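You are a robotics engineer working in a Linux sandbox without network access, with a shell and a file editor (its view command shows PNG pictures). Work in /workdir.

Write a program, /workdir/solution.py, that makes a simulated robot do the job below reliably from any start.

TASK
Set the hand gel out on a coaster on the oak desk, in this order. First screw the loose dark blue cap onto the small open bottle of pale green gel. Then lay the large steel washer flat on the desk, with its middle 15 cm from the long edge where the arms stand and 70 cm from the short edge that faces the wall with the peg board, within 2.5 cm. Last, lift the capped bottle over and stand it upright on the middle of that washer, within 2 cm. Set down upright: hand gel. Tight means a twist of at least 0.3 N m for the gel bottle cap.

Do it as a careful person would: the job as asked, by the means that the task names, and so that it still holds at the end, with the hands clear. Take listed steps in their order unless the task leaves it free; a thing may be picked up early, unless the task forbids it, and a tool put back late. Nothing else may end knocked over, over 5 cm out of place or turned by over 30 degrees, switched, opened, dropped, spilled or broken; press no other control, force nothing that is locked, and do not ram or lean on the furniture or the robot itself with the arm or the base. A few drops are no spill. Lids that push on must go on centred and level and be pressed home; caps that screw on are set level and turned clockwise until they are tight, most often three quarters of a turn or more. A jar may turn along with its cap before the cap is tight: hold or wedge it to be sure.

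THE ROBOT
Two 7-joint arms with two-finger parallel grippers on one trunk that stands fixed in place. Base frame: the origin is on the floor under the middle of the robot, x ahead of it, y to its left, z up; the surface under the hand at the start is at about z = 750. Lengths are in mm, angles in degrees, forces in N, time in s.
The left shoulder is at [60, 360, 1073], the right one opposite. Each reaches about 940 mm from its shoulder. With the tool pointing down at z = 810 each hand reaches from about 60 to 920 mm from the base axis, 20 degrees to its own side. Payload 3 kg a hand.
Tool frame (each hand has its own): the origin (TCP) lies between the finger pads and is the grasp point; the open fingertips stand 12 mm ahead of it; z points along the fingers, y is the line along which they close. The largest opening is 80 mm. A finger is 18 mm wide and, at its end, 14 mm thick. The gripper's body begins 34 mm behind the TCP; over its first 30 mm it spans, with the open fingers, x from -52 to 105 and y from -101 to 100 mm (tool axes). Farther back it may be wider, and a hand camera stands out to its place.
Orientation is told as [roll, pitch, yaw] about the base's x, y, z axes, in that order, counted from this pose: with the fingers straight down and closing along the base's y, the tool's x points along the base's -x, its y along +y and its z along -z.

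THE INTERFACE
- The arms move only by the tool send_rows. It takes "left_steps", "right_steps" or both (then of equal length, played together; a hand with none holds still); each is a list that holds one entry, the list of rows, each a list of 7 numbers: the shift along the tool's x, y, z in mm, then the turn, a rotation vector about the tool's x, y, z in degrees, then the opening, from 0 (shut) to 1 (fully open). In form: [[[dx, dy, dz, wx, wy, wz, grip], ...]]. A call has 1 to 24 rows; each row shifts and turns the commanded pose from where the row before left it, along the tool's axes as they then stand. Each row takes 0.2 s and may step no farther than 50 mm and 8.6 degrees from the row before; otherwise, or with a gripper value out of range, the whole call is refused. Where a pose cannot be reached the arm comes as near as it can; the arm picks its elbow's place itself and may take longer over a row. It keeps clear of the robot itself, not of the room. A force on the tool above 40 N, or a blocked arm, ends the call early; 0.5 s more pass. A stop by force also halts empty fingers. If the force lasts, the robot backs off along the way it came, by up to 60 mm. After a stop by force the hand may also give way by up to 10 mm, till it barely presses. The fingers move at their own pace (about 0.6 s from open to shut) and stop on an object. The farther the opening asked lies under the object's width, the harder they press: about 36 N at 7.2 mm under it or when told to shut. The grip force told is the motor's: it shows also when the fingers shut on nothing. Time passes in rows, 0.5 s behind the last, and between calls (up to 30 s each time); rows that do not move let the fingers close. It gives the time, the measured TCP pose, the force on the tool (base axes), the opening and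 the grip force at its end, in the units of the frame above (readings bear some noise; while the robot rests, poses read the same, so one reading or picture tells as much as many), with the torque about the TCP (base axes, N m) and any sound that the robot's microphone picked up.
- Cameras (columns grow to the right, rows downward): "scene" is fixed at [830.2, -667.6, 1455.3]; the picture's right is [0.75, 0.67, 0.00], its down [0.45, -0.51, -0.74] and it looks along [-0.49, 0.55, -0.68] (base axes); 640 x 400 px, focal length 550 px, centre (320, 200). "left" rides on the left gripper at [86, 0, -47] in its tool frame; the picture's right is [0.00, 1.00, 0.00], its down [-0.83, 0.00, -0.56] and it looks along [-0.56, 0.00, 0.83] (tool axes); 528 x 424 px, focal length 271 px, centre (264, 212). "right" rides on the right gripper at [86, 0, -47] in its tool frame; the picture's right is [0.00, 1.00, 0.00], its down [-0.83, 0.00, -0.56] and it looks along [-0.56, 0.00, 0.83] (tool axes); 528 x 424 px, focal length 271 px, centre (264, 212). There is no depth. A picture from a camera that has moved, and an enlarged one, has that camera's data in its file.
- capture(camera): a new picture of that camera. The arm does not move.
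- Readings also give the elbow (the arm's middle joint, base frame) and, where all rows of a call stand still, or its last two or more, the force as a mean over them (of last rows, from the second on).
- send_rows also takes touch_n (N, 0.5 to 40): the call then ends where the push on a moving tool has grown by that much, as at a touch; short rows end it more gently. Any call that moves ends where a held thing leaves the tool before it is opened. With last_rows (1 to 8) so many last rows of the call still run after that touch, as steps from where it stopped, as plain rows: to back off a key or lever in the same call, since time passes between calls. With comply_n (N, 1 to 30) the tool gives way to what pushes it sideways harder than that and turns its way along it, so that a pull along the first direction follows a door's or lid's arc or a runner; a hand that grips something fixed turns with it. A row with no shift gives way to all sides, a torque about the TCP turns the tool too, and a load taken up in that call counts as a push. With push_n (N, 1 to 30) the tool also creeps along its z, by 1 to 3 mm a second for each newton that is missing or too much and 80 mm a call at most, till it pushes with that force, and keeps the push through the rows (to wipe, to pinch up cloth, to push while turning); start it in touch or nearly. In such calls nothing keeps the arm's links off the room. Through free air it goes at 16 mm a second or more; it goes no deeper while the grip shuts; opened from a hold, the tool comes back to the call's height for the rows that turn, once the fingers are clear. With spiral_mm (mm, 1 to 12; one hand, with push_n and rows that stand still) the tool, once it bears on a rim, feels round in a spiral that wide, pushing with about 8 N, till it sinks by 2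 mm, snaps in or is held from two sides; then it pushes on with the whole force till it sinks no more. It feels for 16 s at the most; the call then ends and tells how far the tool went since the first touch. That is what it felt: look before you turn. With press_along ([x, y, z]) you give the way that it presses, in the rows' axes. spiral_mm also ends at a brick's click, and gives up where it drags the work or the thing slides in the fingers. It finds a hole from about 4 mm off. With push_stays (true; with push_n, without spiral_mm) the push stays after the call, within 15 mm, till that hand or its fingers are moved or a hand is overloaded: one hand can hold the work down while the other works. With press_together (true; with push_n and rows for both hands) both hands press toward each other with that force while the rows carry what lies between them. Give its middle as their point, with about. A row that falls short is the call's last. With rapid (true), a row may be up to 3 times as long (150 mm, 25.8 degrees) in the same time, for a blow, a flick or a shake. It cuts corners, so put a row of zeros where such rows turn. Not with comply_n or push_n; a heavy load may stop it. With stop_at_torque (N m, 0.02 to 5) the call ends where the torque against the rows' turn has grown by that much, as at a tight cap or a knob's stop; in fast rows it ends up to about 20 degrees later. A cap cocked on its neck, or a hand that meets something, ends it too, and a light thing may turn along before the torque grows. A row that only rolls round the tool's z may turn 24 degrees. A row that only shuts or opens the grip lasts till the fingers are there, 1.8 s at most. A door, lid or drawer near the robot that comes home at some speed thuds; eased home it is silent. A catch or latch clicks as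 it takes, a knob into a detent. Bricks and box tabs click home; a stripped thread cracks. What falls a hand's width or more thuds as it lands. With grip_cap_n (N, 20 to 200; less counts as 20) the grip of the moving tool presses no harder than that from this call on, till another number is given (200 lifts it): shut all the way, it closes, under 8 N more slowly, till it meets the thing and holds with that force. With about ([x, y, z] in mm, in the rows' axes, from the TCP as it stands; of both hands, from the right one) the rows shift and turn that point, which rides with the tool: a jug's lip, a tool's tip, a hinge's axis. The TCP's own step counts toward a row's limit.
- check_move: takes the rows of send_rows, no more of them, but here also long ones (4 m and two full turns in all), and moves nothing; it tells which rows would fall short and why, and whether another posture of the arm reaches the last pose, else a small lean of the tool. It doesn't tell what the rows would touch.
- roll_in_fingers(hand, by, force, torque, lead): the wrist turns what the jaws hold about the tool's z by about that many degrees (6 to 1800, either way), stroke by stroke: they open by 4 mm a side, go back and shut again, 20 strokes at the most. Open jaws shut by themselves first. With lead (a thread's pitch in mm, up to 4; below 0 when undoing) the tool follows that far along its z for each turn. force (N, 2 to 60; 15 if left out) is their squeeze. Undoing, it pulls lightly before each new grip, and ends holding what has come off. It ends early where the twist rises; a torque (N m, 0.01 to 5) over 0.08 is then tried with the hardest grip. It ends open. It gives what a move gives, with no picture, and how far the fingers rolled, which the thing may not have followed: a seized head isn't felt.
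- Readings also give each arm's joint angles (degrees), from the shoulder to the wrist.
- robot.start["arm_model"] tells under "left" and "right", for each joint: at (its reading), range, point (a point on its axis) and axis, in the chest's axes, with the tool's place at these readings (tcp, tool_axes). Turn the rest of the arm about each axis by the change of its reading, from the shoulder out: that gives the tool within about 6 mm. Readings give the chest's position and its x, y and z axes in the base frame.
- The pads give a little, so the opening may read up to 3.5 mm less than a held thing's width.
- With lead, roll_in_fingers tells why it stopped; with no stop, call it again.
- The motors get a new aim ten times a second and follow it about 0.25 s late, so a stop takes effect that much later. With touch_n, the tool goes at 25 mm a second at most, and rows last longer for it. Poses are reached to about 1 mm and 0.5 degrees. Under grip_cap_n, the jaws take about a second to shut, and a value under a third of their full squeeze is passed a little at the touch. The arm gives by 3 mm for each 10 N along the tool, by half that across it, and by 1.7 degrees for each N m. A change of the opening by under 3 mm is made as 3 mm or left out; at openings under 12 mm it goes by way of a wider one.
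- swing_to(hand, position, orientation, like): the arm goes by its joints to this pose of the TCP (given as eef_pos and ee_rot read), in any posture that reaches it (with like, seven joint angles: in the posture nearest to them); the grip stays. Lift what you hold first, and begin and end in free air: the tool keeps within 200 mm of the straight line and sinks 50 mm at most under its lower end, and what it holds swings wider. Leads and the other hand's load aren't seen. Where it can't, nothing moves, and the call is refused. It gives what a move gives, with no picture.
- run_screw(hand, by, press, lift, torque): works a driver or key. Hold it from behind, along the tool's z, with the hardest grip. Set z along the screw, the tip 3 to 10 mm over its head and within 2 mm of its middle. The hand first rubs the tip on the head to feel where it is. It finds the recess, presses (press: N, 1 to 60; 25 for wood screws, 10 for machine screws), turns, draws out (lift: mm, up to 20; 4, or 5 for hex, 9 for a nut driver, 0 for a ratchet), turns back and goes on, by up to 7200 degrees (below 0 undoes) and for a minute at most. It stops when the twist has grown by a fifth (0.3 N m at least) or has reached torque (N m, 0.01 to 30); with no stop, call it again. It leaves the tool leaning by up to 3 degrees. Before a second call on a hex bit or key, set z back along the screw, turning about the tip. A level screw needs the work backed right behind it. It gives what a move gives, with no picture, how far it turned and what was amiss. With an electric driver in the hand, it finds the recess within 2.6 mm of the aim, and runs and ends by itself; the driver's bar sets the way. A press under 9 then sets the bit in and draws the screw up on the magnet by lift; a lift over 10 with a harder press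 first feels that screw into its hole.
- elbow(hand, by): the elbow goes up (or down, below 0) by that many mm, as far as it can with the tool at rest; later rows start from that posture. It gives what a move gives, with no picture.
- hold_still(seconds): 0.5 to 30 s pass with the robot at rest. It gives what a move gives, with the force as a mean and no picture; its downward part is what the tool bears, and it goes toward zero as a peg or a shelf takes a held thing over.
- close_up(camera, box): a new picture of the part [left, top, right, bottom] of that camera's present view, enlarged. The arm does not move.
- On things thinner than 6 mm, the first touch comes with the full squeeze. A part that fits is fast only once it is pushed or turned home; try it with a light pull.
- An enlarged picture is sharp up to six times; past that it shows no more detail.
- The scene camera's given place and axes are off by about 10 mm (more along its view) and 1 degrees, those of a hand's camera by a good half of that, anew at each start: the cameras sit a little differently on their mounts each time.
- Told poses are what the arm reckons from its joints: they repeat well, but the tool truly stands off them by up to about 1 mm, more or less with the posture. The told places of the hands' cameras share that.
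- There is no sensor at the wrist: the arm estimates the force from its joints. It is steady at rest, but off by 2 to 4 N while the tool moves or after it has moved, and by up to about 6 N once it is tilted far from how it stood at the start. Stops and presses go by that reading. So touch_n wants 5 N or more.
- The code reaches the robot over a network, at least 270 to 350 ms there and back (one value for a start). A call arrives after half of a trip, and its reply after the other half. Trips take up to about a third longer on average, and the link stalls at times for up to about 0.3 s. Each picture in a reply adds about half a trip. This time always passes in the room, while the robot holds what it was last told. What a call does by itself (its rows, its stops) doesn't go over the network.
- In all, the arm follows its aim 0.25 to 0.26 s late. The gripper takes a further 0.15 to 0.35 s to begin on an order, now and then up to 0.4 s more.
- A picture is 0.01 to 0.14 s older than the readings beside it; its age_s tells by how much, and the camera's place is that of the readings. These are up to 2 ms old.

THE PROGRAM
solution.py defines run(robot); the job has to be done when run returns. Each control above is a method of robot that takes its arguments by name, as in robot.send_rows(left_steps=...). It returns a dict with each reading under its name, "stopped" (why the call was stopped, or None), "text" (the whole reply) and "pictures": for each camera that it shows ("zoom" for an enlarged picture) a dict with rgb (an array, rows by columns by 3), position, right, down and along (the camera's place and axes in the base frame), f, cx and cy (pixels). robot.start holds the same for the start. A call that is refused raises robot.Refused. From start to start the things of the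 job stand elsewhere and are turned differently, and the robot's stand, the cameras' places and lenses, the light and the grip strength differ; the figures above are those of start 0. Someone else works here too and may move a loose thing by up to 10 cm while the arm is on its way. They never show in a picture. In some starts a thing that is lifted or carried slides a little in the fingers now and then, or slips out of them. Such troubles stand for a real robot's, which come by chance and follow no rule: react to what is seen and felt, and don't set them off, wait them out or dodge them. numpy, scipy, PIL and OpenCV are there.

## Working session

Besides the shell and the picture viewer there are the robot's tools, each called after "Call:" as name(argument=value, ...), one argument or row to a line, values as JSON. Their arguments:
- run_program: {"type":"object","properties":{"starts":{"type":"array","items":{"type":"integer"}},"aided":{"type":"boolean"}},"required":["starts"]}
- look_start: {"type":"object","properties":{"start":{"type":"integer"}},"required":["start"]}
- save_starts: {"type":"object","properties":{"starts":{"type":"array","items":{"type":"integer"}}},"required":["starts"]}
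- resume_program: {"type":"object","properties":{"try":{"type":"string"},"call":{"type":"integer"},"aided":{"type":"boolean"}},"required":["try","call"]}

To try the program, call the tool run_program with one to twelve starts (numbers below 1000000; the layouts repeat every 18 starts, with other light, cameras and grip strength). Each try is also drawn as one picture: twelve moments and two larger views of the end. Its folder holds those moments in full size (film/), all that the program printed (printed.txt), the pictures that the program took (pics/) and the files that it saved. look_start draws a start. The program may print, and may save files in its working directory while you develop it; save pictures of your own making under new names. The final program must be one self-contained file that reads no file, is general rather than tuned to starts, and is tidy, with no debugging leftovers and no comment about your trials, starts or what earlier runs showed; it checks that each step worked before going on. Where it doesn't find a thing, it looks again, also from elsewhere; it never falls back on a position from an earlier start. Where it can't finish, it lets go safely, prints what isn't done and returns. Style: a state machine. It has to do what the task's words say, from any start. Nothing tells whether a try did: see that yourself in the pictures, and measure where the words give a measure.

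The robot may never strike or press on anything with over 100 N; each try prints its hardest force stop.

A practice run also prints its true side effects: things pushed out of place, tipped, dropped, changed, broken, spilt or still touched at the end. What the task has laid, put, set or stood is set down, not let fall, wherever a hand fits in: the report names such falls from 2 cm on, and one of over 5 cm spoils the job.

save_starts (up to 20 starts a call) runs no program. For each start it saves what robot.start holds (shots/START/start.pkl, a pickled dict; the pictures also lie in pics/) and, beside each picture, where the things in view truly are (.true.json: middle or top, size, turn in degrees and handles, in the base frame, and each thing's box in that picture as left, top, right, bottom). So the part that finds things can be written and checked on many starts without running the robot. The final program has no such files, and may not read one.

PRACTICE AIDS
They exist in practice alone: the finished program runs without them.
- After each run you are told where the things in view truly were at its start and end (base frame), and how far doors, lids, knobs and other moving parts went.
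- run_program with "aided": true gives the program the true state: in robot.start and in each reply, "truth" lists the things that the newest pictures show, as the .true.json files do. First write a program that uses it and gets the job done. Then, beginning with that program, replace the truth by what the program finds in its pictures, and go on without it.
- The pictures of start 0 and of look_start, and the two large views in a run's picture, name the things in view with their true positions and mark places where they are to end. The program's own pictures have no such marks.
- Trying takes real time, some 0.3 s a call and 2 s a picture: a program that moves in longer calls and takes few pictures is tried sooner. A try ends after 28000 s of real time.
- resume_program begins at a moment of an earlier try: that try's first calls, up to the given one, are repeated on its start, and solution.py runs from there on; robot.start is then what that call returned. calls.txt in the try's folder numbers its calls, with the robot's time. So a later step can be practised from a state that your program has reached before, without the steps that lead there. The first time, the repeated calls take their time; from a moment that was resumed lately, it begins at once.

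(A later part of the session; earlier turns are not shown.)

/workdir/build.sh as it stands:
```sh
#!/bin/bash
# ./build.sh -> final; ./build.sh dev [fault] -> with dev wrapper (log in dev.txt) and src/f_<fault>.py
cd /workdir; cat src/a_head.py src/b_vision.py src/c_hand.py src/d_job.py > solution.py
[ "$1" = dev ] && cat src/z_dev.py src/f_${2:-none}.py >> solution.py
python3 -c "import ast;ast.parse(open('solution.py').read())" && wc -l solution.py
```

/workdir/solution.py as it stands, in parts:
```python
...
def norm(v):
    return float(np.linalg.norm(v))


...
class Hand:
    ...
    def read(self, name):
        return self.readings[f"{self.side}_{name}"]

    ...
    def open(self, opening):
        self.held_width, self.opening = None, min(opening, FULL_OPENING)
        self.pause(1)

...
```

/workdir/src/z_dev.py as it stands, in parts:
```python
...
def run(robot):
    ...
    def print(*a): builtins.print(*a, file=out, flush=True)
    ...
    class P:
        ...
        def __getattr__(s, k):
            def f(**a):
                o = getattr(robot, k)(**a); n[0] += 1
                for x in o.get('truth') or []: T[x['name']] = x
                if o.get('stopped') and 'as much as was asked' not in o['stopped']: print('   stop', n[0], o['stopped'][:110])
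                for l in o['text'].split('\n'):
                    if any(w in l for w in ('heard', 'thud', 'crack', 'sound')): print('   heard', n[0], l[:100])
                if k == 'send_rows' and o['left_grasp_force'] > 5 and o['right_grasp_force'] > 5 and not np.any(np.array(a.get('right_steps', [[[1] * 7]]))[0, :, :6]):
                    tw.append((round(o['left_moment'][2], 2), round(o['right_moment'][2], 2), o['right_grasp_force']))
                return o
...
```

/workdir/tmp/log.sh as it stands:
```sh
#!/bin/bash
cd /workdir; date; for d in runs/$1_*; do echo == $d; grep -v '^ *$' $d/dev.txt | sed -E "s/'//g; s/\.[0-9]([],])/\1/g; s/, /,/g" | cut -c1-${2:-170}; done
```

Call:
run_program(
  starts=[42,43,44,45,46,47,48,49,50,51,52,53],
  aided=false,
)

```text
start 42: the program ran to its end; ended at 573 s after 377 calls; force stops 0; side effects: none; picture: runs/030_start42/film.png
truly, at the start (base frame, mm): hand gel bottle middle [456.0, -223.0, 794.0], turned 131.0 degrees; large steel washer middle [707.0, 46.0, 752.0], turned -25.0 degrees; oak desk top top [475.0, 200.0, 750.0], turned -90.0 degrees; blue press top middle [500.0, -100.0, 774.0], turned to 0.0 degrees (shut 0.0, open 20.0); rechargeable battery middle [637.0, 429.0, 778.0], turned 95.0 degrees; gel bottle cap middle [500.0, -100.0, 760.0], turned -90.0 degrees; rechargeable battery middle [673.0, 429.0, 778.0], turned -16.0 degrees; video adapter middle [752.0, -436.0, 759.0], turned 0.0 degrees; rechargeable battery middle [637.0, 465.0, 778.0], turned 58.0 degrees; rechargeable battery middle [673.0, 465.0, 778.0], turned -53.0 degrees; test button middle [760.0, 435.0, 786.0], slid to -0.0 (shut 0.0, open 2.0); monitor lead plug middle [752.0, -491.0, 758.0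], turned 0.0 degrees; battery rack middle [655.0, 465.0, 761.0], turned -90.0 degrees; front thumb screw middle [739.0, -510.0, 758.0], turned to 0.0 degrees (shut 0.0, open 720.0); battery tester lid middle [811.0, 435.0, 806.0], turned to -0.0 degrees (shut 0.0, open 125.0); audio lead middle [846.0, -303.0, 759.0]
truly, at the end (base frame, mm): hand gel bottle middle [494.0, 238.0, 799.0], turned 12.0 degrees; large steel washer middle [490.0, 249.0, 752.0], turned -9.0 degrees; oak desk top top [475.0, 200.0, 750.0], turned -90.0 degrees; parts scale tare button middle [444.0, -660.0, 769.0], slid to -0.0 (shut 0.0, open 2.0); parts scale middle [530.0, -605.0, 759.0], turned -90.0 degrees; rechargeable battery middle [637.0, 501.0, 778.0], turned 21.0 degrees; rechargeable battery middle [637.0, 465.0, 778.0], turned 58.0 degrees; blue press top middle [494.0, 238.0, 854.0], turned to 0.0 degrees (shut 0.0, open 20.0); rechargeable battery middle [637.0, 429.0, 778.0], turned 95.0 degrees; gel bottle cap middle [494.0, 238.0, 840.0], turned -37.0 degrees; rechargeable battery middle [673.0, 465.0, 778.0], turned -53.0 degrees; battery rack middle [655.0, 465.0, 761.0], turned -90.0 degrees; rechargeable battery middle [673.0, 429.0, 778.0], turned -16.0 degrees; motor switch middle [582.0, -794.0, 791.0], slid to 0.0 (shut 0.0, open 12.0)
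truly, parts that move: blue press top turns from 0 (shut) to 20 (open) degrees: 0 at the start, 0 to 0 on the way, 0 at the end; test button slides from 0 (shut) to 2 (open) mm: -0 at the start, -0 to -0 on the way, -0 at the end; front thumb screw turns from 0 (shut) to 720 (open) degrees: 0 at the start, 0 to 0 on the way, 0 at the end; battery tester lid turns from 0 (shut) to 125 (open) degrees: -0 at the start, -0 to -0 on the way, -0 at the end; back thumb screw turns from 0 (shut) to 720 (open) degrees: 0 at the start, 0 to 0 on the way, 0 at the end; parts scale tare button slides from 0 (shut) to 2 (open) mm: -0 at the start, -0 to -0 on the way, -0 at the end; heat dial turns from -135 (shut) to 135 (open) degrees: -135 at the start, -135 to -135 on the way, -135 at the end; soldering station button slides from 0 (shut) to 2 (open) mm: -0 at the start, -0 to -0 on the way, -0 at the end
The cap is tight: it took a twist of 0.55 N m.
Setback in LAY_WASHER: what the left hand held has slipped.
The washer lies 1 mm from its place; the bottle stands on it, 11 mm from its middle.
The job is done.

start 43: the program ran to its end; ended at 487 s after 315 calls; force stops 0; side effects: none; picture: runs/030_start43/film.png
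truly, at the start (base frame, mm): hand gel bottle middle [407.0, 12.0, 794.0], turned 90.0 degrees; large steel washer middle [705.0, 21.0, 752.0], turned -124.0 degrees; oak desk top top [525.0, 250.0, 750.0], turned -90.0 degrees; blue press top middle [550.0, -50.0, 774.0], turned to 0.0 degrees (shut 0.0, open 20.0); rechargeable battery middle [687.0, 479.0, 778.0], turned 95.0 degrees; gel bottle cap middle [550.0, -50.0, 760.0], turned -90.0 degrees; rechargeable battery middle [687.0, 515.0, 778.0], turned 58.0 degrees; rechargeable battery middle [723.0, 479.0, 778.0], turned -16.0 degrees; rechargeable battery middle [723.0, 515.0, 778.0], turned -53.0 degrees; rechargeable battery middle [687.0, 551.0, 778.0], turned 21.0 degrees; battery rack middle [705.0, 515.0, 761.0], turned -90.0 degrees; rechargeable battery middle [723.0, 551.0, 778.0], turned -90.0 degrees; test button middle [810.0, 485.0, 786.0], slid to -0.0 (shut 0.0, open 2.0)
truly, at the end (base frame, mm): hand gel bottle middle [542.0, 288.0, 799.0], turned -174.0 degrees; large steel washer middle [540.0, 300.0, 752.0], turned -123.0 degrees; oak desk top top [525.0, 250.0, 750.0], turned -90.0 degrees; parts scale tare button middle [494.0, -610.0, 769.0], slid to -0.0 (shut 0.0, open 2.0); parts scale middle [580.0, -555.0, 759.0], turned -90.0 degrees; blue press top middle [542.0, 288.0, 854.0], turned to 0.0 degrees (shut 0.0, open 20.0); gel bottle cap middle [542.0, 288.0, 840.0], turned -5.0 degrees; motor switch middle [632.0, -744.0, 791.0], slid to 0.0 (shut 0.0, open 12.0); motor test rig lid middle [661.0, -750.0, 807.0], turned to -0.0 degrees (shut 0.0, open 125.0)
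truly, parts that move: blue press top turns from 0 (shut) to 20 (open) degrees: 0 at the start, 0 to 0 on the way, 0 at the end; test button slides from 0 (shut) to 2 (open) mm: -0 at the start, -0 to -0 on the way, -0 at the end; parts scale tare button slides from 0 (shut) to 2 (open) mm: -0 at the start, -0 to -0 on the way, -0 at the end; motor test rig lid turns from 0 (shut) to 125 (open) degrees: -0 at the start, -0 to -0 on the way, -0 at the end; heat dial turns from -135 (shut) to 135 (open) degrees: -135 at the start, -135 to -135 on the way, -135 at the end; soldering station button slides from 0 (shut) to 2 (open) mm: -0 at the start, -0 to -0 on the way, -0 at the end; battery charger lid turns from 0 (shut) to 125 (open) degrees: -0 at the start, -0 to -0 on the way, -0 at the end; battery tester lid turns from 0 (shut) to 125 (open) degrees: -0 at the start, -0 to -0 on the way, -0 at the end
The cap is tight: it took a twist of 0.53 N m.
The washer lies 1 mm from its place; the bottle stands on it, 12 mm from its middle.
The job is done.

start 44: the program ran to its end; ended at 473 s after 328 calls; force stops 0; side effects: none; picture: runs/030_start44/film.png
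truly, at the start (base frame, mm): hand gel bottle middle [473.0, -281.0, 794.0], turned 159.0 degrees; large steel washer middle [725.0, 252.0, 752.0], turned -157.0 degrees; oak desk top top [525.0, 150.0, 750.0], turned -90.0 degrees; blue press top middle [550.0, -150.0, 774.0], turned to 0.0 degrees (shut 0.0, open 20.0); gel bottle cap middle [550.0, -150.0, 760.0], turned -90.0 degrees; rechargeable battery middle [687.0, 379.0, 778.0], turned 95.0 degrees; rechargeable battery middle [723.0, 379.0, 778.0], turned -16.0 degrees; rechargeable battery middle [687.0, 415.0, 778.0], turned 58.0 degrees; rechargeable battery middle [723.0, 415.0, 778.0], turned -53.0 degrees; test button middle [810.0, 385.0, 786.0], slid to -0.0 (shut 0.0, open 2.0); battery rack middle [705.0, 415.0, 761.0], turned -90.0 degrees; rechargeable battery middle [687.0, 451.0, 778.0], turned 21.0 degrees; battery tester lid middle [861.0, 385.0, 806.0], turned to -0.0 degrees (shut 0.0, open 125.0); rechargeable battery middle [723.0, 451.0, 778.0], turned -90.0 degrees; battery tester middle [842.0, 385.0, 779.0], turned -90.0 degrees
truly, at the end (base frame, mm): hand gel bottle middle [544.0, 191.0, 799.0], turned -170.0 degrees; large steel washer middle [542.0, 199.0, 752.0], turned -157.0 degrees; oak desk top top [525.0, 150.0, 750.0], turned -90.0 degrees; parts scale tare button middle [494.0, -710.0, 769.0], slid to -0.0 (shut 0.0, open 2.0); parts scale middle [580.0, -655.0, 759.0], turned -90.0 degrees; rechargeable battery middle [687.0, 451.0, 778.0], turned 21.0 degrees
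truly, parts that move: blue press top turns from 0 (shut) to 20 (open) degrees: 0 at the start, 0 to 0 on the way, 0 at the end; test button slides from 0 (shut) to 2 (open) mm: -0 at the start, -0 to -0 on the way, -0 at the end; battery tester lid turns from 0 (shut) to 125 (open) degrees: -0 at the start, -0 to -0 on the way, -0 at the end; battery charger lid turns from 0 (shut) to 125 (open) degrees: -0 at the start, -0 to -0 on the way, -0 at the end; soldering station button slides from 0 (shut) to 2 (open) mm: -0 at the start, -0 to -0 on the way, -0 at the end; heat dial turns from -135 (shut) to 135 (open) degrees: -135 at the start, -135 to -135 on the way, -135 at the end; parts scale tare button slides from 0 (shut) to 2 (open) mm: -0 at the start, -0 to -0 on the way, -0 at the end
The cap is tight: it took a twist of 0.53 N m.
The washer lies 1 mm from its place; the bottle stands on it, 8 mm from its middle.
The job is done.

start 45: the program ran to its end; ended at 486 s after 326 calls; force stops 0; side effects: none; picture: runs/030_start45/film.png
truly, at the start (base frame, mm): hand gel bottle middle [480.0, -286.0, 794.0], turned 9.0 degrees; large steel washer middle [782.0, -85.0, 752.0], turned 18.0 degrees; oak desk top top [525.0, 200.0, 750.0], turned -90.0 degrees; blue press top middle [550.0, -100.0, 774.0], turned to 0.0 degrees (shut 0.0, open 20.0); gel bottle cap middle [550.0, -100.0, 760.0], turned -90.0 degrees; video adapter middle [802.0, -436.0, 759.0], turned 0.0 degrees; parts scale middle [580.0, -605.0, 759.0], turned -90.0 degrees; monitor lead plug middle [802.0, -491.0, 758.0], turned 0.0 degrees; front thumb screw middle [789.0, -510.0, 758.0], turned to 0.0 degrees (shut 0.0, open 720.0)
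truly, at the end (base frame, mm): hand gel bottle middle [543.0, 239.0, 799.0], turned 9.0 degrees; large steel washer middle [541.0, 251.0, 752.0], turned 17.0 degrees; oak desk top top [525.0, 200.0, 750.0], turned -90.0 degrees; parts scale tare button middle [494.0, -660.0, 769.0], slid to -0.0 (shut 0.0, open 2.0); parts scale middle [580.0, -605.0, 759.0], turned -90.0 degrees; blue press top middle [543.0, 239.0, 854.0], turned to 0.0 degrees (shut 0.0, open 20.0); gel bottle cap middle [543.0, 239.0, 840.0], turned 107.0 degrees
truly, parts that move: blue press top turns from 0 (shut) to 20 (open) degrees: 0 at the start, 0 to 0 on the way, 0 at the end; front thumb screw turns from 0 (shut) to 720 (open) degrees: 0 at the start, 0 to 0 on the way, 0 at the end; heat dial turns from -135 (shut) to 135 (open) degrees: -135 at the start, -135 to -135 on the way, -135 at the end; soldering station button slides from 0 (shut) to 2 (open) mm: -0 at the start, -0 to -0 on the way, -0 at the end; battery tester lid turns from 0 (shut) to 125 (open) degrees: -0 at the start, -0 to -0 on the way, -0 at the end; parts scale tare button slides from 0 (shut) to 2 (open) mm: -0 at the start, -0 to -0 on the way, -0 at the end
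The cap is tight: it took a twist of 0.52 N m.
The washer lies 0 mm from its place; the bottle stands on it, 12 mm from its middle.
The job is done.

start 46: the program ran to its end; ended at 487 s after 328 calls; force stops 0; side effects: none; picture: runs/030_start46/film.png
truly, at the start (base frame, mm): hand gel bottle middle [447.0, -278.0, 794.0], turned -109.0 degrees; large steel washer middle [788.0, -35.0, 752.0], turned 156.0 degrees; oak desk top top [475.0, 200.0, 750.0], turned -90.0 degrees; blue press top middle [500.0, -100.0, 774.0], turned to 0.0 degrees (shut 0.0, open 20.0); rechargeable battery middle [637.0, 429.0, 778.0], turned 95.0 degrees; rechargeable battery middle [673.0, 429.0, 778.0], turned -16.0 degrees; gel bottle cap middle [500.0, -100.0, 760.0], turned -90.0 degrees; parts scale middle [530.0, -605.0, 759.0], turned -90.0 degrees; video adapter middle [752.0, -435.0, 759.0], turned 0.0 degrees; test button middle [760.0, 435.0, 786.0], slid to -0.0 (shut 0.0, open 2.0); rechargeable battery middle [637.0, 465.0, 778.0], turned 58.0 degrees; rechargeable battery middle [673.0, 465.0, 778.0], turned -53.0 degrees; battery tester lid middle [811.0, 435.0, 806.0], turned to -0.0 degrees (shut 0.0, open 125.0); monitor lead plug middle [752.0, -490.0, 758.0], turned 0.0 degrees; front thumb screw middle [739.0, -510.0, 758.0], turned to 0.0 degrees (shut 0.0, open 720.0)
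truly, at the end (base frame, mm): hand gel bottle middle [493.0, 240.0, 799.0], turned -166.0 degrees; large steel washer middle [488.0, 250.0, 752.0], turned 156.0 degrees; oak desk top top [475.0, 200.0, 750.0], turned -90.0 degrees; parts scale tare button middle [444.0, -660.0, 769.0], slid to -0.0 (shut 0.0, open 2.0); parts scale middle [530.0, -605.0, 759.0], turned -90.0 degrees; rechargeable battery middle [637.0, 501.0, 778.0], turned 21.0 degrees; rechargeable battery middle [637.0, 465.0, 778.0], turned 58.0 degrees; blue press top middle [493.0, 240.0, 854.0], turned to 0.0 degrees (shut 0.0, open 20.0); gel bottle cap middle [493.0, 240.0, 840.0], turned -109.0 degrees; rechargeable battery middle [637.0, 429.0, 778.0], turned 95.0 degrees; rechargeable battery middle [673.0, 501.0, 778.0], turned -90.0 degrees; circuit board middle [655.0, 645.0, 757.0], turned -90.0 degrees; rechargeable battery middle [673.0, 465.0, 778.0], turned -53.0 degrees; battery rack middle [655.0, 465.0, 761.0], turned -90.0 degrees; rechargeable battery middle [673.0, 429.0, 778.0], turned -16.0 degrees; motor switch middle [582.0, -794.0, 791.0], slid to 0.0 (shut 0.0, open 12.0)
truly, parts that move: blue press top turns from 0 (shut) to 20 (open) degrees: 0 at the start, 0 to 0 on the way, 0 at the end; test button slides from 0 (shut) to 2 (open) mm: -0 at the start, -0 to -0 on the way, -0 at the end; battery tester lid turns from 0 (shut) to 125 (open) degrees: -0 at the start, -0 to -0 on the way, -0 at the end; front thumb screw turns from 0 (shut) to 720 (open) degrees: 0 at the start, 0 to 0 on the way, 0 at the end; motor test rig lid turns from 0 (shut) to 125 (open) degrees: -0 at the start, -0 to -0 on the way, -0 at the end; heat dial turns from -135 (shut) to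 135 (open) degrees: -135 at the start, -135 to -135 on the way, -135 at the end; parts scale tare button slides from 0 (shut) to 2 (open) mm: -0 at the start, -0 to -0 on the way, -0 at the end; motor switch slides from 0 (shut) to 12 (open) mm: 0 at the start, 0 to 0 on the way, 0 at the end
The cap is tight: it took a twist of 0.65 N m.
The washer lies 1 mm from its place; the bottle stands on it, 12 mm from its middle.
The job is done.

start 47: the program ran to its end; ended at 503 s after 348 calls; force stops 0; side effects: none; picture: runs/030_start47/film.png
truly, at the start (base frame, mm): hand gel bottle middle [418.0, -74.0, 794.0], turned 129.0 degrees; large steel washer middle [681.0, 10.0, 752.0], turned -129.0 degrees; oak desk top top [475.0, 250.0, 750.0], turned -90.0 degrees; blue press top middle [500.0, -50.0, 774.0], turned to 0.0 degrees (shut 0.0, open 20.0); gel bottle cap middle [500.0, -50.0, 760.0], turned -90.0 degrees; video adapter middle [752.0, -386.0, 759.0], turned 0.0 degrees; small usb plug middle [828.0, -133.0, 753.0], turned -58.0 degrees; audio lead middle [846.0, -253.0, 759.0]; rechargeable battery middle [637.0, 479.0, 778.0], turned 95.0 degrees; adapter lead middle [867.0, -270.0, 769.0]; monitor lead plug middle [752.0, -441.0, 758.0], turned 0.0 degrees
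truly, at the end (base frame, mm): hand gel bottle middle [491.0, 299.0, 799.0], turned -168.0 degrees; large steel washer middle [488.0, 310.0, 752.0], turned -124.0 degrees; oak desk top top [475.0, 250.0, 750.0], turned -90.0 degrees; parts scale tare button middle [444.0, -610.0, 769.0], slid to -0.0 (shut 0.0, open 2.0); parts scale middle [530.0, -555.0, 759.0], turned -90.0 degrees; blue press top middle [491.0, 299.0, 854.0], turned to 0.0 degrees (shut 0.0, open 20.0); gel bottle cap middle [491.0, 299.0, 840.0], turned -91.0 degrees; motor switch middle [582.0, -744.0, 791.0], slid to 0.0 (shut 0.0, open 12.0); motor test rig lid middle [611.0, -750.0, 807.0], turned to -0.0 degrees (shut 0.0, open 125.0)
truly, parts that move: blue press top turns from 0 (shut) to 20 (open) degrees: 0 at the start, 0 to 0 on the way, 0 at the end; parts scale tare button slides from 0 (shut) to 2 (open) mm: -0 at the start, -0 to -0 on the way, -0 at the end; motor test rig lid turns from 0 (shut) to 125 (open) degrees: -0 at the start, -0 to -0 on the way, -0 at the end; heat dial turns from -135 (shut) to 135 (open) degrees: -135 at the start, -135 to -135 on the way, -135 at the end; battery charger lid turns from 0 (shut) to 125 (open) degrees: -0 at the start, -0 to -0 on the way, -0 at the end; front thumb screw turns from 0 (shut) to 720 (open) degrees: 0 at the start, 0 to 0 on the way, 0 at the end; battery tester lid turns from 0 (shut) to 125 (open) degrees: -0 at the start, -0 to -0 on the way, -0 at the end; motor switch slides from 0 (shut) to 12 (open) mm: 0 at the start, 0 to 0 on the way, 0 at the end
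The cap is tight: it took a twist of 0.52 N m.
Setback in LAY_WASHER: what the left hand held has slipped.
The washer lies 9 mm from its place; the bottle stands on it, 11 mm from its middle.
The job is done.

start 48: the program ran to its end; ended at 484 s after 305 calls; force stops 0; side effects: none; picture: runs/030_start48/film.png
truly, at the start (base frame, mm): hand gel bottle middle [408.0, -395.0, 794.0], turned -102.0 degrees; large steel washer middle [635.0, 33.0, 752.0], turned 52.0 degrees; oak desk top top [525.0, 200.0, 750.0], turned -90.0 degrees; blue press top middle [550.0, -100.0, 774.0], turned to 0.0 degrees (shut 0.0, open 20.0); gel bottle cap middle [550.0, -100.0, 760.0], turned -90.0 degrees
truly, at the end (base frame, mm): hand gel bottle middle [543.0, 239.0, 799.0], turned 8.0 degrees; large steel washer middle [540.0, 250.0, 752.0], turned 52.0 degrees; oak desk top top [525.0, 200.0, 750.0], turned -90.0 degrees; parts scale tare button middle [494.0, -660.0, 769.0], slid to -0.0 (shut 0.0, open 2.0); parts scale middle [580.0, -605.0, 759.0], turned -90.0 degrees; blue press top middle [543.0, 239.0, 854.0], turned to 0.0 degrees (shut 0.0, open 20.0); gel bottle cap middle [543.0, 239.0, 840.0], turned 70.0 degrees; rechargeable battery middle [687.0, 501.0, 778.0], turned 21.0 degrees; rechargeable battery middle [687.0, 465.0, 778.0], turned 58.0 degrees
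truly, parts that move: blue press top turns from 0 (shut) to 20 (open) degrees: 0 at the start, 0 to 0 on the way, 0 at the end; heat dial turns from -135 (shut) to 135 (open) degrees: -135 at the start, -135 to -135 on the way, -135 at the end; soldering station button slides from 0 (shut) to 2 (open) mm: -0 at the start, -0 to -0 on the way, -0 at the end; test button slides from 0 (shut) to 2 (open) mm: -0 at the start, -0 to -0 on the way, -0 at the end; battery tester lid turns from 0 (shut) to 125 (open) degrees: -0 at the start, -0 to -0 on the way, -0 at the end; parts scale tare button slides from 0 (shut) to 2 (open) mm: -0 at the start, -0 to -0 on the way, -0 at the end
The cap is tight: it took a twist of 0.54 N m.
The washer lies 1 mm from its place; the bottle stands on it, 11 mm from its middle.
The job is done.

start 49: the program ran to its end; ended at 503 s after 343 calls; force stops 0; side effects: none; picture: runs/030_start49/film.png
truly, at the start (base frame, mm): hand gel bottle middle [400.0, -402.0, 794.0], turned 102.0 degrees; large steel washer middle [790.0, 215.0, 752.0], turned -177.0 degrees; oak desk top top [475.0, 200.0, 750.0], turned -90.0 degrees; blue press top middle [500.0, -100.0, 774.0], turned to 0.0 degrees (shut 0.0, open 20.0); gel bottle cap middle [500.0, -100.0, 760.0], turned -90.0 degrees; rechargeable battery middle [637.0, 429.0, 778.0], turned 95.0 degrees; rechargeable battery middle [673.0, 429.0, 778.0], turned -16.0 degrees; rechargeable battery middle [637.0, 465.0, 778.0], turned 58.0 degrees; rechargeable battery middle [673.0, 465.0, 778.0], turned -53.0 degrees; test button middle [760.0, 435.0, 786.0], slid to -0.0 (shut 0.0, open 2.0); video adapter middle [752.0, -436.0, 759.0], turned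 0.0 degrees; battery rack middle [655.0, 465.0, 761.0], turned -90.0 degrees; battery tester lid middle [811.0, 435.0, 806.0], turned to -0.0 degrees (shut 0.0, open 125.0); small usb plug middle [828.0, -183.0, 753.0], turned -58.0 degrees; rechargeable battery middle [637.0, 501.0, 778.0], turned 21.0 degrees; rechargeable battery middle [673.0, 501.0, 778.0], turned -90.0 degrees
truly, at the end (base frame, mm): hand gel bottle middle [495.0, 238.0, 799.0], turned 15.0 degrees; large steel washer middle [491.0, 248.0, 752.0], turned -177.0 degrees; oak desk top top [475.0, 200.0, 750.0], turned -90.0 degrees; parts scale tare button middle [444.0, -660.0, 769.0], slid to -0.0 (shut 0.0, open 2.0); parts scale middle [530.0, -605.0, 759.0], turned -90.0 degrees; rechargeable battery middle [637.0, 501.0, 778.0], turned 21.0 degrees; rechargeable battery middle [637.0, 465.0, 778.0], turned 58.0 degrees; blue press top middle [495.0, 238.0, 854.0], turned to 0.0 degrees (shut 0.0, open 20.0); rechargeable battery middle [637.0, 429.0, 778.0], turned 95.0 degrees; gel bottle cap middle [495.0, 238.0, 840.0], turned -89.0 degrees; rechargeable battery middle [673.0, 501.0, 778.0], turned -90.0 degrees; circuit board middle [655.0, 645.0, 757.0], turned -90.0 degrees; rechargeable battery middle [673.0, 465.0, 778.0], turned -53.0 degrees; battery rack middle [655.0, 465.0, 761.0], turned -90.0 degrees; rechargeable battery middle [673.0, 429.0, 778.0], turned -16.0 degrees; motor switch middle [582.0, -794.0, 791.0], slid to 0.0 (shut 0.0, open 12.0)
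truly, parts that move: blue press top turns from 0 (shut) to 20 (open) degrees: 0 at the start, 0 to 0 on the way, 0 at the end; test button slides from 0 (shut) to 2 (open) mm: -0 at the start, -0 to -0 on the way, -0 at the end; battery tester lid turns from 0 (shut) to 125 (open) degrees: -0 at the start, -0 to -0 on the way, -0 at the end; front thumb screw turns from 0 (shut) to 720 (open) degrees: 0 at the start, 0 to 0 on the way, 0 at the end; battery charger lid turns from 0 (shut) to 125 (open) degrees: -0 at the start, -0 to -0 on the way, -0 at the end; heat dial turns from -135 (shut) to 135 (open) degrees: -135 at the start, -135 to -135 on the way, -135 at the end; back thumb screw turns from 0 (shut) to 720 (open) degrees: 0 at the start, 0 to 0 on the way, 0 at the end; parts scale tare button slides from 0 (shut) to 2 (open) mm: -0 at the start, -0 to -0 on the way, -0 at the end
The cap is tight: it took a twist of 0.55 N m.
Setback in LAY_WASHER: what the left hand held has slipped.
The washer lies 1 mm from its place; the bottle stands on it, 11 mm from its middle.
The job is done.

start 50: the program ran to its end; ended at 492 s after 315 calls; force stops 0; side effects: none; picture: runs/030_start50/film.png
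truly, at the start (base frame, mm): hand gel bottle middle [430.0, -98.0, 794.0], turned 33.0 degrees; large steel washer middle [706.0, 119.0, 752.0], turned -23.0 degrees; oak desk top top [475.0, 200.0, 750.0], turned -90.0 degrees; blue press top middle [500.0, -100.0, 774.0], turned to 0.0 degrees (shut 0.0, open 20.0); gel bottle cap middle [500.0, -100.0, 760.0], turned -90.0 degrees; rechargeable battery middle [637.0, 429.0, 778.0], turned 95.0 degrees; rechargeable battery middle [673.0, 429.0, 778.0], turned -16.0 degrees; rechargeable battery middle [637.0, 465.0, 778.0], turned 58.0 degrees; small usb plug middle [828.0, -183.0, 753.0], turned -58.0 degrees; rechargeable battery middle [673.0, 465.0, 778.0], turned -53.0 degrees; test button middle [760.0, 435.0, 786.0], slid to -0.0 (shut 0.0, open 2.0); battery rack middle [655.0, 465.0, 761.0], turned -90.0 degrees; battery tester lid middle [811.0, 435.0, 806.0], turned to -0.0 degrees (shut 0.0, open 125.0); rechargeable battery middle [637.0, 501.0, 778.0], turned 21.0 degrees; rechargeable battery middle [673.0, 501.0, 778.0], turned -90.0 degrees; audio lead middle [846.0, -303.0, 759.0]
truly, at the end (base frame, mm): hand gel bottle middle [494.0, 239.0, 799.0], turned 16.0 degrees; large steel washer middle [490.0, 249.0, 752.0], turned -23.0 degrees; oak desk top top [475.0, 200.0, 750.0], turned -90.0 degrees; parts scale tare button middle [444.0, -660.0, 769.0], slid to -0.0 (shut 0.0, open 2.0); parts scale middle [530.0, -605.0, 759.0], turned -90.0 degrees; blue press top middle [494.0, 239.0, 854.0], turned to 0.0 degrees (shut 0.0, open 20.0); gel bottle cap middle [494.0, 239.0, 840.0], turned -69.0 degrees; motor switch middle [582.0, -794.0, 791.0], slid to 0.0 (shut 0.0, open 12.0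); motor test rig lid middle [611.0, -800.0, 807.0], turned to -0.0 degrees (shut 0.0, open 125.0)
truly, parts that move: blue press top turns from 0 (shut) to 20 (open) degrees: 0 at the start, 0 to 0 on the way, 0 at the end; test button slides from 0 (shut) to 2 (open) mm: -0 at the start, -0 to -0 on the way, -0 at the end; battery tester lid turns from 0 (shut) to 125 (open) degrees: -0 at the start, -0 to -0 on the way, -0 at the end; heat dial turns from -135 (shut) to 135 (open) degrees: -135 at the start, -135 to -135 on the way, -135 at the end; soldering station button slides from 0 (shut) to 2 (open) mm: -0 at the start, -0 to -0 on the way, -0 at the end; microphone clip turns from 0 (shut) to 18 (open) degrees: -0 at the start, -0 to -0 on the way, -0 at the end; motor test rig lid turns from 0 (shut) to 125 (open) degrees: -0 at the start, -0 to -0 on the way, -0 at the end; parts scale tare button slides from 0 (shut) to 2 (open) mm: -0 at the start, -0 to -0 on the way, -0 at the end
The cap is tight: it took a twist of 0.53 N m.
The washer lies 0 mm from its place; the bottle stands on it, 11 mm from its middle.
The job is done.

start 51: the program ran to its end; ended at 512 s after 335 calls; force stops 0; side effects: none; picture: runs/030_start51/film.png
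truly, at the start (base frame, mm): hand gel bottle middle [563.0, -287.0, 794.0], turned 86.0 degrees; large steel washer middle [820.0, -133.0, 752.0], turned 146.0 degrees; oak desk top top [475.0, 150.0, 750.0], turned -90.0 degrees; blue press top middle [500.0, -150.0, 774.0], turned to 0.0 degrees (shut 0.0, open 20.0); gel bottle cap middle [500.0, -150.0, 760.0], turned -90.0 degrees; rechargeable battery middle [637.0, 379.0, 778.0], turned 95.0 degrees
truly, at the end (base frame, mm): hand gel bottle middle [496.0, 190.0, 799.0], turned 19.0 degrees; large steel washer middle [492.0, 200.0, 752.0], turned 146.0 degrees; oak desk top top [475.0, 150.0, 750.0], turned -90.0 degrees; parts scale middle [530.0, -655.0, 759.0], turned -90.0 degrees; parts scale tare button middle [444.0, -710.0, 769.0], slid to -0.0 (shut 0.0, open 2.0)
truly, parts that move: blue press top turns from 0 (shut) to 20 (open) degrees: 0 at the start, 0 to 0 on the way, 0 at the end; test button slides from 0 (shut) to 2 (open) mm: -0 at the start, -0 to -0 on the way, -0 at the end; battery tester lid turns from 0 (shut) to 125 (open) degrees: -0 at the start, -0 to -0 on the way, -0 at the end; battery charger lid turns from 0 (shut) to 125 (open) degrees: -0 at the start, -0 to -0 on the way, -0 at the end; heat dial turns from -135 (shut) to 135 (open) degrees: -135 at the start, -135 to -135 on the way, -135 at the end; microphone clip turns from 0 (shut) to 18 (open) degrees: -0 at the start, -0 to -0 on the way, -0 at the end; parts scale tare button slides from 0 (shut) to 2 (open) mm: -0 at the start, -0 to -0 on the way, -0 at the end
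The cap is tight: it took a twist of 0.54 N m.
The washer lies 0 mm from its place; the bottle stands on it, 11 mm from its middle.
The job is done.

start 52: the program ran to its end; ended at 487 s after 308 calls; force stops 1, the hardest at 40 N; side effects: none; picture: runs/030_start52/film.png
truly, at the start (base frame, mm): hand gel bottle middle [481.0, -36.0, 794.0], turned 151.0 degrees; large steel washer middle [617.0, 87.0, 752.0], turned 4.0 degrees; oak desk top top [425.0, 200.0, 750.0], turned -90.0 degrees; small usb plug middle [778.0, -183.0, 753.0], turned -58.0 degrees; blue press top middle [450.0, -100.0, 774.0], turned to 0.0 degrees (shut 0.0, open 20.0); gel bottle cap middle [450.0, -100.0, 760.0], turned -90.0 degrees; rechargeable battery middle [623.0, 429.0, 778.0], turned -16.0 degrees; rechargeable battery middle [587.0, 429.0, 778.0], turned 95.0 degrees; audio lead middle [796.0, -303.0, 759.0]; test button middle [710.0, 435.0, 786.0], slid to -0.0 (shut 0.0, open 2.0); battery tester lid middle [761.0, 435.0, 806.0], turned to -0.0 degrees (shut 0.0, open 125.0); adapter lead middle [817.0, -320.0, 769.0]; rechargeable battery middle [623.0, 465.0, 778.0], turned -53.0 degrees; rechargeable battery middle [587.0, 465.0, 778.0], turned 58.0 degrees; battery rack middle [605.0, 465.0, 761.0], turned -90.0 degrees; battery tester middle [742.0, 435.0, 779.0], turned -90.0 degrees
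truly, at the end (base frame, mm): hand gel bottle middle [450.0, 243.0, 799.0], turned -161.0 degrees; large steel washer middle [444.0, 251.0, 752.0], turned 4.0 degrees; oak desk top top [425.0, 200.0, 750.0], turned -90.0 degrees; parts scale middle [480.0, -605.0, 759.0], turned -90.0 degrees; parts scale tare button middle [394.0, -660.0, 769.0], slid to -0.0 (shut 0.0, open 2.0); blue press top middle [450.0, 243.0, 854.0], turned to 0.0 degrees (shut 0.0, open 20.0); gel bottle cap middle [450.0, 243.0, 840.0], turned -62.0 degrees; motor switch middle [532.0, -794.0, 791.0], slid to 0.0 (shut 0.0, open 12.0); motor test rig lid middle [561.0, -800.0, 807.0], turned to -0.0 degrees (shut 0.0, open 125.0); front thumb screw middle [689.0, -510.0, 758.0], turned to 0.0 degrees (shut 0.0, open 720.0); monitor lead plug middle [702.0, -491.0, 758.0], turned 0.0 degrees; video adapter middle [702.0, -436.0, 759.0], turned 0.0 degrees
truly, parts that move: blue press top turns from 0 (shut) to 20 (open) degrees: 0 at the start, 0 to 0 on the way, 0 at the end; test button slides from 0 (shut) to 2 (open) mm: -0 at the start, -0 to -0 on the way, -0 at the end; battery tester lid turns from 0 (shut) to 125 (open) degrees: -0 at the start, -0 to -0 on the way, -0 at the end; motor test rig lid turns from 0 (shut) to 125 (open) degrees: -0 at the start, -0 to -0 on the way, -0 at the end; heat dial turns from -135 (shut) to 135 (open) degrees: -135 at the start, -135 to -135 on the way, -135 at the end; microphone clip turns from 0 (shut) to 18 (open) degrees: -0 at the start, -0 to -0 on the way, -0 at the end; parts scale tare button slides from 0 (shut) to 2 (open) mm: -0 at the start, -0 to -0 on the way, -0 at the end; motor switch slides from 0 (shut) to 12 (open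) mm: 0 at the start, 0 to 0 on the way, 0 at the end
The cap is tight: it took a twist of 0.58 N m.
The washer lies 3 mm from its place; the bottle stands on it, 10 mm from its middle.
The job is done.

start 53: the program ran to its end; ended at 470 s after 304 calls; force stops 0; side effects: none; picture: runs/030_start53/film.png
truly, at the start (base frame, mm): hand gel bottle middle [488.0, -429.0, 794.0], turned 131.0 degrees; large steel washer middle [609.0, 86.0, 752.0], turned 2.0 degrees; oak desk top top [475.0, 150.0, 750.0], turned -90.0 degrees; blue press top middle [500.0, -150.0, 774.0], turned to 0.0 degrees (shut 0.0, open 20.0); gel bottle cap middle [500.0, -150.0, 760.0], turned -90.0 degrees; video adapter middle [752.0, -486.0, 759.0], turned 0.0 degrees; monitor lead plug middle [752.0, -541.0, 758.0], turned 0.0 degrees; front thumb screw middle [739.0, -560.0, 758.0], turned to 0.0 degrees (shut 0.0, open 720.0); audio lead middle [846.0, -353.0, 759.0]; back thumb screw middle [764.0, -560.0, 758.0], turned to 0.0 degrees (shut 0.0, open 720.0); power lead middle [832.0, -456.0, 754.0]; small usb plug middle [828.0, -233.0, 753.0], turned -58.0 degrees; parts scale middle [530.0, -655.0, 759.0], turned -90.0 degrees; adapter lead middle [867.0, -370.0, 769.0]; usb lead middle [842.0, -466.0, 752.0]; rechargeable battery middle [637.0, 379.0, 778.0], turned 95.0 degrees
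truly, at the end (base frame, mm): hand gel bottle middle [494.0, 190.0, 799.0], turned 18.0 degrees; large steel washer middle [491.0, 200.0, 752.0], turned 3.0 degrees; oak desk top top [475.0, 150.0, 750.0], turned -90.0 degrees; parts scale middle [530.0, -655.0, 759.0], turned -90.0 degrees; parts scale tare button middle [444.0, -710.0, 769.0], slid to -0.0 (shut 0.0, open 2.0)
truly, parts that move: blue press top turns from 0 (shut) to 20 (open) degrees: 0 at the start, 0 to 0 on the way, 0 at the end; front thumb screw turns from 0 (shut) to 720 (open) degrees: 0 at the start, 0 to 0 on the way, 0 at the end; back thumb screw turns from 0 (shut) to 720 (open) degrees: 0 at the start, 0 to 0 on the way, 0 at the end; test button slides from 0 (shut) to 2 (open) mm: -0 at the start, -0 to -0 on the way, -0 at the end; battery tester lid turns from 0 (shut) to 125 (open) degrees: -0 at the start, -0 to -0 on the way, -0 at the end; heat dial turns from -135 (shut) to 135 (open) degrees: -135 at the start, -135 to -135 on the way, -135 at the end; parts scale tare button slides from 0 (shut) to 2 (open) mm: -0 at the start, -0 to -0 on the way, -0 at the end
The cap is tight: it took a twist of 0.57 N m.
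The washer lies 0 mm from its place; the bottle stands on it, 10 mm from its middle.
The job is done.
```

```bash
cd /workdir; cat runs/030_start52/printed.txt; grep -n -i -E 'stop|force' runs/030_start52/calls.txt | cut -c1-220; tail -45 runs/030_start52/calls.txt | cut -c1-100 | tr '\n' ';'
```

```text
The cap is tight: it took a twist of 0.58 N m.
The washer lies 3 mm from its place; the bottle stands on it, 10 mm from its middle.
The job is done.
264 412.9 s send_rows;265 413.3 s check_move;266 416.6 s send_rows;267 417.0 s capture;268 417.8 s close_up;269 418.4 s check_move;270 420.1 s send_rows;271 420.4 s close_up;272 424.4 s send_rows;273 424.8 s check_move;274 425.2 s check_move;275 430.4 s send_rows;276 430.9 s close_up;277 434.9 s send_rows;278 436.0 s send_rows;279 437.2 s send_rows;280 438.3 s send_rows;281 440.6 s send_rows;282 441.9 s send_rows;283 447.7 s send_rows;284 453.2 s send_rows;285 454.4 s send_rows;286 454.8 s capture;287 455.4 s close_up;288 456.0 s close_up;289 457.5 s send_rows;290 459.8 s send_rows;291 460.9 s send_rows;292 463.4 s send_rows;293 464.8 s send_rows;294 466.4 s send_rows;295 467.7 s send_rows;296 469.0 s send_rows;297 470.8 s send_rows;298 471.1 s close_up;299 473.5 s send_rows;300 473.9 s check_move;301 475.7 s send_rows;302 476.2 s capture;303 476.9 s close_up;304 477.5 s check_move;305 479.2 s send_rows;306 479.5 s close_up;307 485.7 s send_rows;308 487.0 s send_rows;
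```

View /workdir/runs/030_start52/film.png

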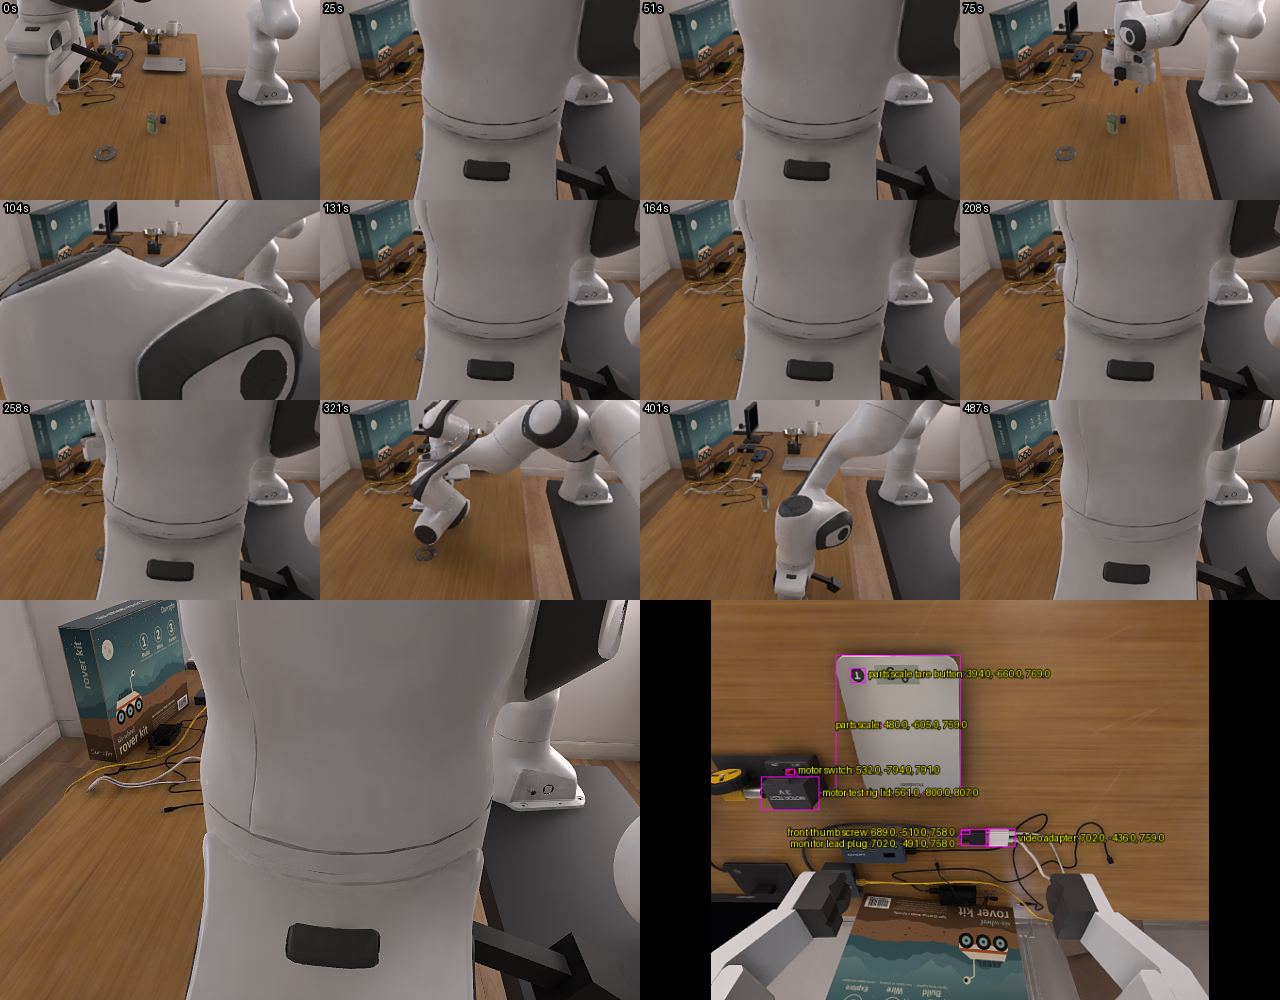

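```bash
cd /workdir && cp solution.py tmp/sol_030.py && python3 - <<'E'
p='src/z_dev.py'; s=open(p).read()
s=s.replace("                for l in o['text']","""                for sd in ('left', 'right'):
                    if sd + '_wrist_force' in o and np.linalg.norm(o[sd + '_wrist_force']) > 17: print('   force', n[0], sd, o[sd + '_wrist_force'], o[sd + '_eef_pos'], o[sd + '_ee_rot'], {x: y for x, y in a.items() if 'steps' not in x})
                for l in o['text']""")
s=s.replace("o['stopped'][:110])","o['stopped'][:260], o.get('left_eef_pos'), o.get('right_eef_pos'))")
open(p,'w').write(s)
E
./build.sh dev none
```

```text
1430 solution.py
```

Call:
run_program(
  starts=[52],
  aided=true,
)

```text
start 52: the program ran to its end; ended at 554 s after 364 calls; force stops 0; side effects: none; picture: runs/031_start52/film.png
truly, at the start (base frame, mm): hand gel bottle middle [481.0, -36.0, 794.0], turned 151.0 degrees; large steel washer middle [617.0, 87.0, 752.0], turned 4.0 degrees; oak desk top top [425.0, 200.0, 750.0], turned -90.0 degrees; small usb plug middle [778.0, -183.0, 753.0], turned -58.0 degrees; blue press top middle [450.0, -100.0, 774.0], turned to 0.0 degrees (shut 0.0, open 20.0); gel bottle cap middle [450.0, -100.0, 760.0], turned -90.0 degrees; rechargeable battery middle [623.0, 429.0, 778.0], turned -16.0 degrees; rechargeable battery middle [587.0, 429.0, 778.0], turned 95.0 degrees; audio lead middle [796.0, -303.0, 759.0]; test button middle [710.0, 435.0, 786.0], slid to -0.0 (shut 0.0, open 2.0); battery tester lid middle [761.0, 435.0, 806.0], turned to -0.0 degrees (shut 0.0, open 125.0); adapter lead middle [817.0, -320.0, 769.0]; rechargeable battery middle [623.0, 465.0, 778.0], turned -53.0 degrees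; rechargeable battery middle [587.0, 465.0, 778.0], turned 58.0 degrees; battery rack middle [605.0, 465.0, 761.0], turned -90.0 degrees; battery tester middle [742.0, 435.0, 779.0], turned -90.0 degrees
truly, at the end (base frame, mm): hand gel bottle middle [447.0, 242.0, 799.0], turned -159.0 degrees; large steel washer middle [443.0, 251.0, 752.0], turned 4.0 degrees; oak desk top top [425.0, 200.0, 750.0], turned -90.0 degrees; parts scale middle [480.0, -605.0, 759.0], turned -90.0 degrees; parts scale tare button middle [394.0, -660.0, 769.0], slid to -0.0 (shut 0.0, open 2.0); blue press top middle [447.0, 242.0, 854.0], turned to 0.0 degrees (shut 0.0, open 20.0); gel bottle cap middle [447.0, 242.0, 840.0], turned -60.0 degrees; motor switch middle [532.0, -794.0, 791.0], slid to 0.0 (shut 0.0, open 12.0); motor test rig lid middle [561.0, -800.0, 807.0], turned to -0.0 degrees (shut 0.0, open 125.0); front thumb screw middle [689.0, -510.0, 758.0], turned to 0.0 degrees (shut 0.0, open 720.0); monitor lead plug middle [702.0, -491.0, 758.0], turned 0.0 degrees; video adapter middle [702.0, -436.0, 759.0], turned 0.0 degrees
truly, parts that move: blue press top turns from 0 (shut) to 20 (open) degrees: 0 at the start, 0 to 0 on the way, 0 at the end; test button slides from 0 (shut) to 2 (open) mm: -0 at the start, -0 to -0 on the way, -0 at the end; battery tester lid turns from 0 (shut) to 125 (open) degrees: -0 at the start, -0 to -0 on the way, -0 at the end; motor test rig lid turns from 0 (shut) to 125 (open) degrees: -0 at the start, -0 to -0 on the way, -0 at the end; heat dial turns from -135 (shut) to 135 (open) degrees: -135 at the start, -135 to -135 on the way, -135 at the end; microphone clip turns from 0 (shut) to 18 (open) degrees: -0 at the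 start, -0 to -0 on the way, -0 at the end; parts scale tare button slides from 0 (shut) to 2 (open) mm: -0 at the start, -0 to -0 on the way, -0 at the end; motor switch slides from 0 (shut) to 12 (open) mm: 0 at the start, 0 to 0 on the way, 0 at the end
```

```bash
cd /workdir && tmp/log.sh 031 330; ./build.sh
```

```text
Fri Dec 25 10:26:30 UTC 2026
== runs/031_start52
survey call 81 t107 {c: [449,-100],b: [484,-24],w: [615,86]} y0 | h[481,-36,794]y151t0 g[450,-100,760]y-90t0 l[617,87,752]y4t0
place_open_bottle call 105 t154 {c: [449,-100],b: [599,-164],w: [615,86]} y151 | h[598,-165,794]y-138t0 g[450,-100,760]y-90t0 l[617,87,752]y4t0
place_open_bottle call 109 t156 {c: [449,-100],b: [598,-166],w: [615,86]} y43 | h[598,-165,794]y-138t0 g[450,-100,760]y-90t0 l[617,87,752]y4t0
fetch_cap call 124 t175 {c: [450,-99],b: [598,-166],w: [615,86]} y43 | h[598,-165,794]y-138t0 g[450,-100,760]y-90t0 l[617,87,752]y4t0
start_cap call 185 t256 {c: [598,-166],b: [598,-166],w: [615,86]} y43 | h[598,-165,795]y-138t0 g[598,-165,840]y49t0 l[617,87,752]y4t0
run_cap_down call 220 t316 {c: [598,-166],b: [598,-166],w: [615,86]} y43 | h[599,-164,794]y-75t0 g[599,-164,836]y49t0 l[617,87,752]y4t0
align_bottle call 239 t340 {c: [597,-164],b: [597,-164],w: [615,86]} y106 | h[599,-164,794]y-90t0 g[599,-164,836]y34t0 l[617,87,752]y4t0
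align_bottle call 246 t345 {c: [598,-164],b: [598,-164],w: [615,86]} y91 | h[599,-164,794]y-90t0 g[599,-164,836]y34t0 l[617,87,752]y4t0
The cap is tight: it took a twist of 0.56 N m.
tighten_cap call 288 t424 {c: [598,-164],b: [598,-164],w: [615,86]} y91 | h[599,-164,794]y-91t0 g[599,-164,836]y8t0 l[617,87,752]y4t0
tw L [0,0,0.19,0.29,0.34,0.43,0.48,0.54,0.59] grip 30.2
tw R [0,0,0,0.26,0.39,0,0.51,0.67,0.82]
lay_washer call 312 t470 {c: [598,-164],b: [598,-164],w: [441,250]} y91 | h[599,-164,794]y-91t0 g[599,-164,836]y8t0 l[443,251,752]y4t0
lay_washer call 315 t471 {c: [598,-164],b: [598,-164],w: [441,250]} y91 | h[599,-164,794]y-91t0 g[599,-164,836]y8t0 l[443,251,752]y4t0
stand_bottle call 355 t540 {c: [446,241],b: [446,241],w: [442,250]} y88 | h[447,242,799]y-159t0 g[447,242,840]y-60t0 l[443,251,752]y4t0
The washer lies 0 mm from its place; the bottle stands on it,10 mm from its middle.
check_result call 362 t546 {c: [446,242],b: [446,242],w: [442,250]} y21 | h[447,242,799]y-159t0 g[447,242,840]y-60t0 l[443,251,752]y4t0
The job is done.
mounts [ 2.7  1.6 -2.9 -0.8  0.2 -0] [-2.3  2.4 -5.5 -0.1  0.4  0] goal [442.2 250] true [440. 250.]
1389 solution.py
```

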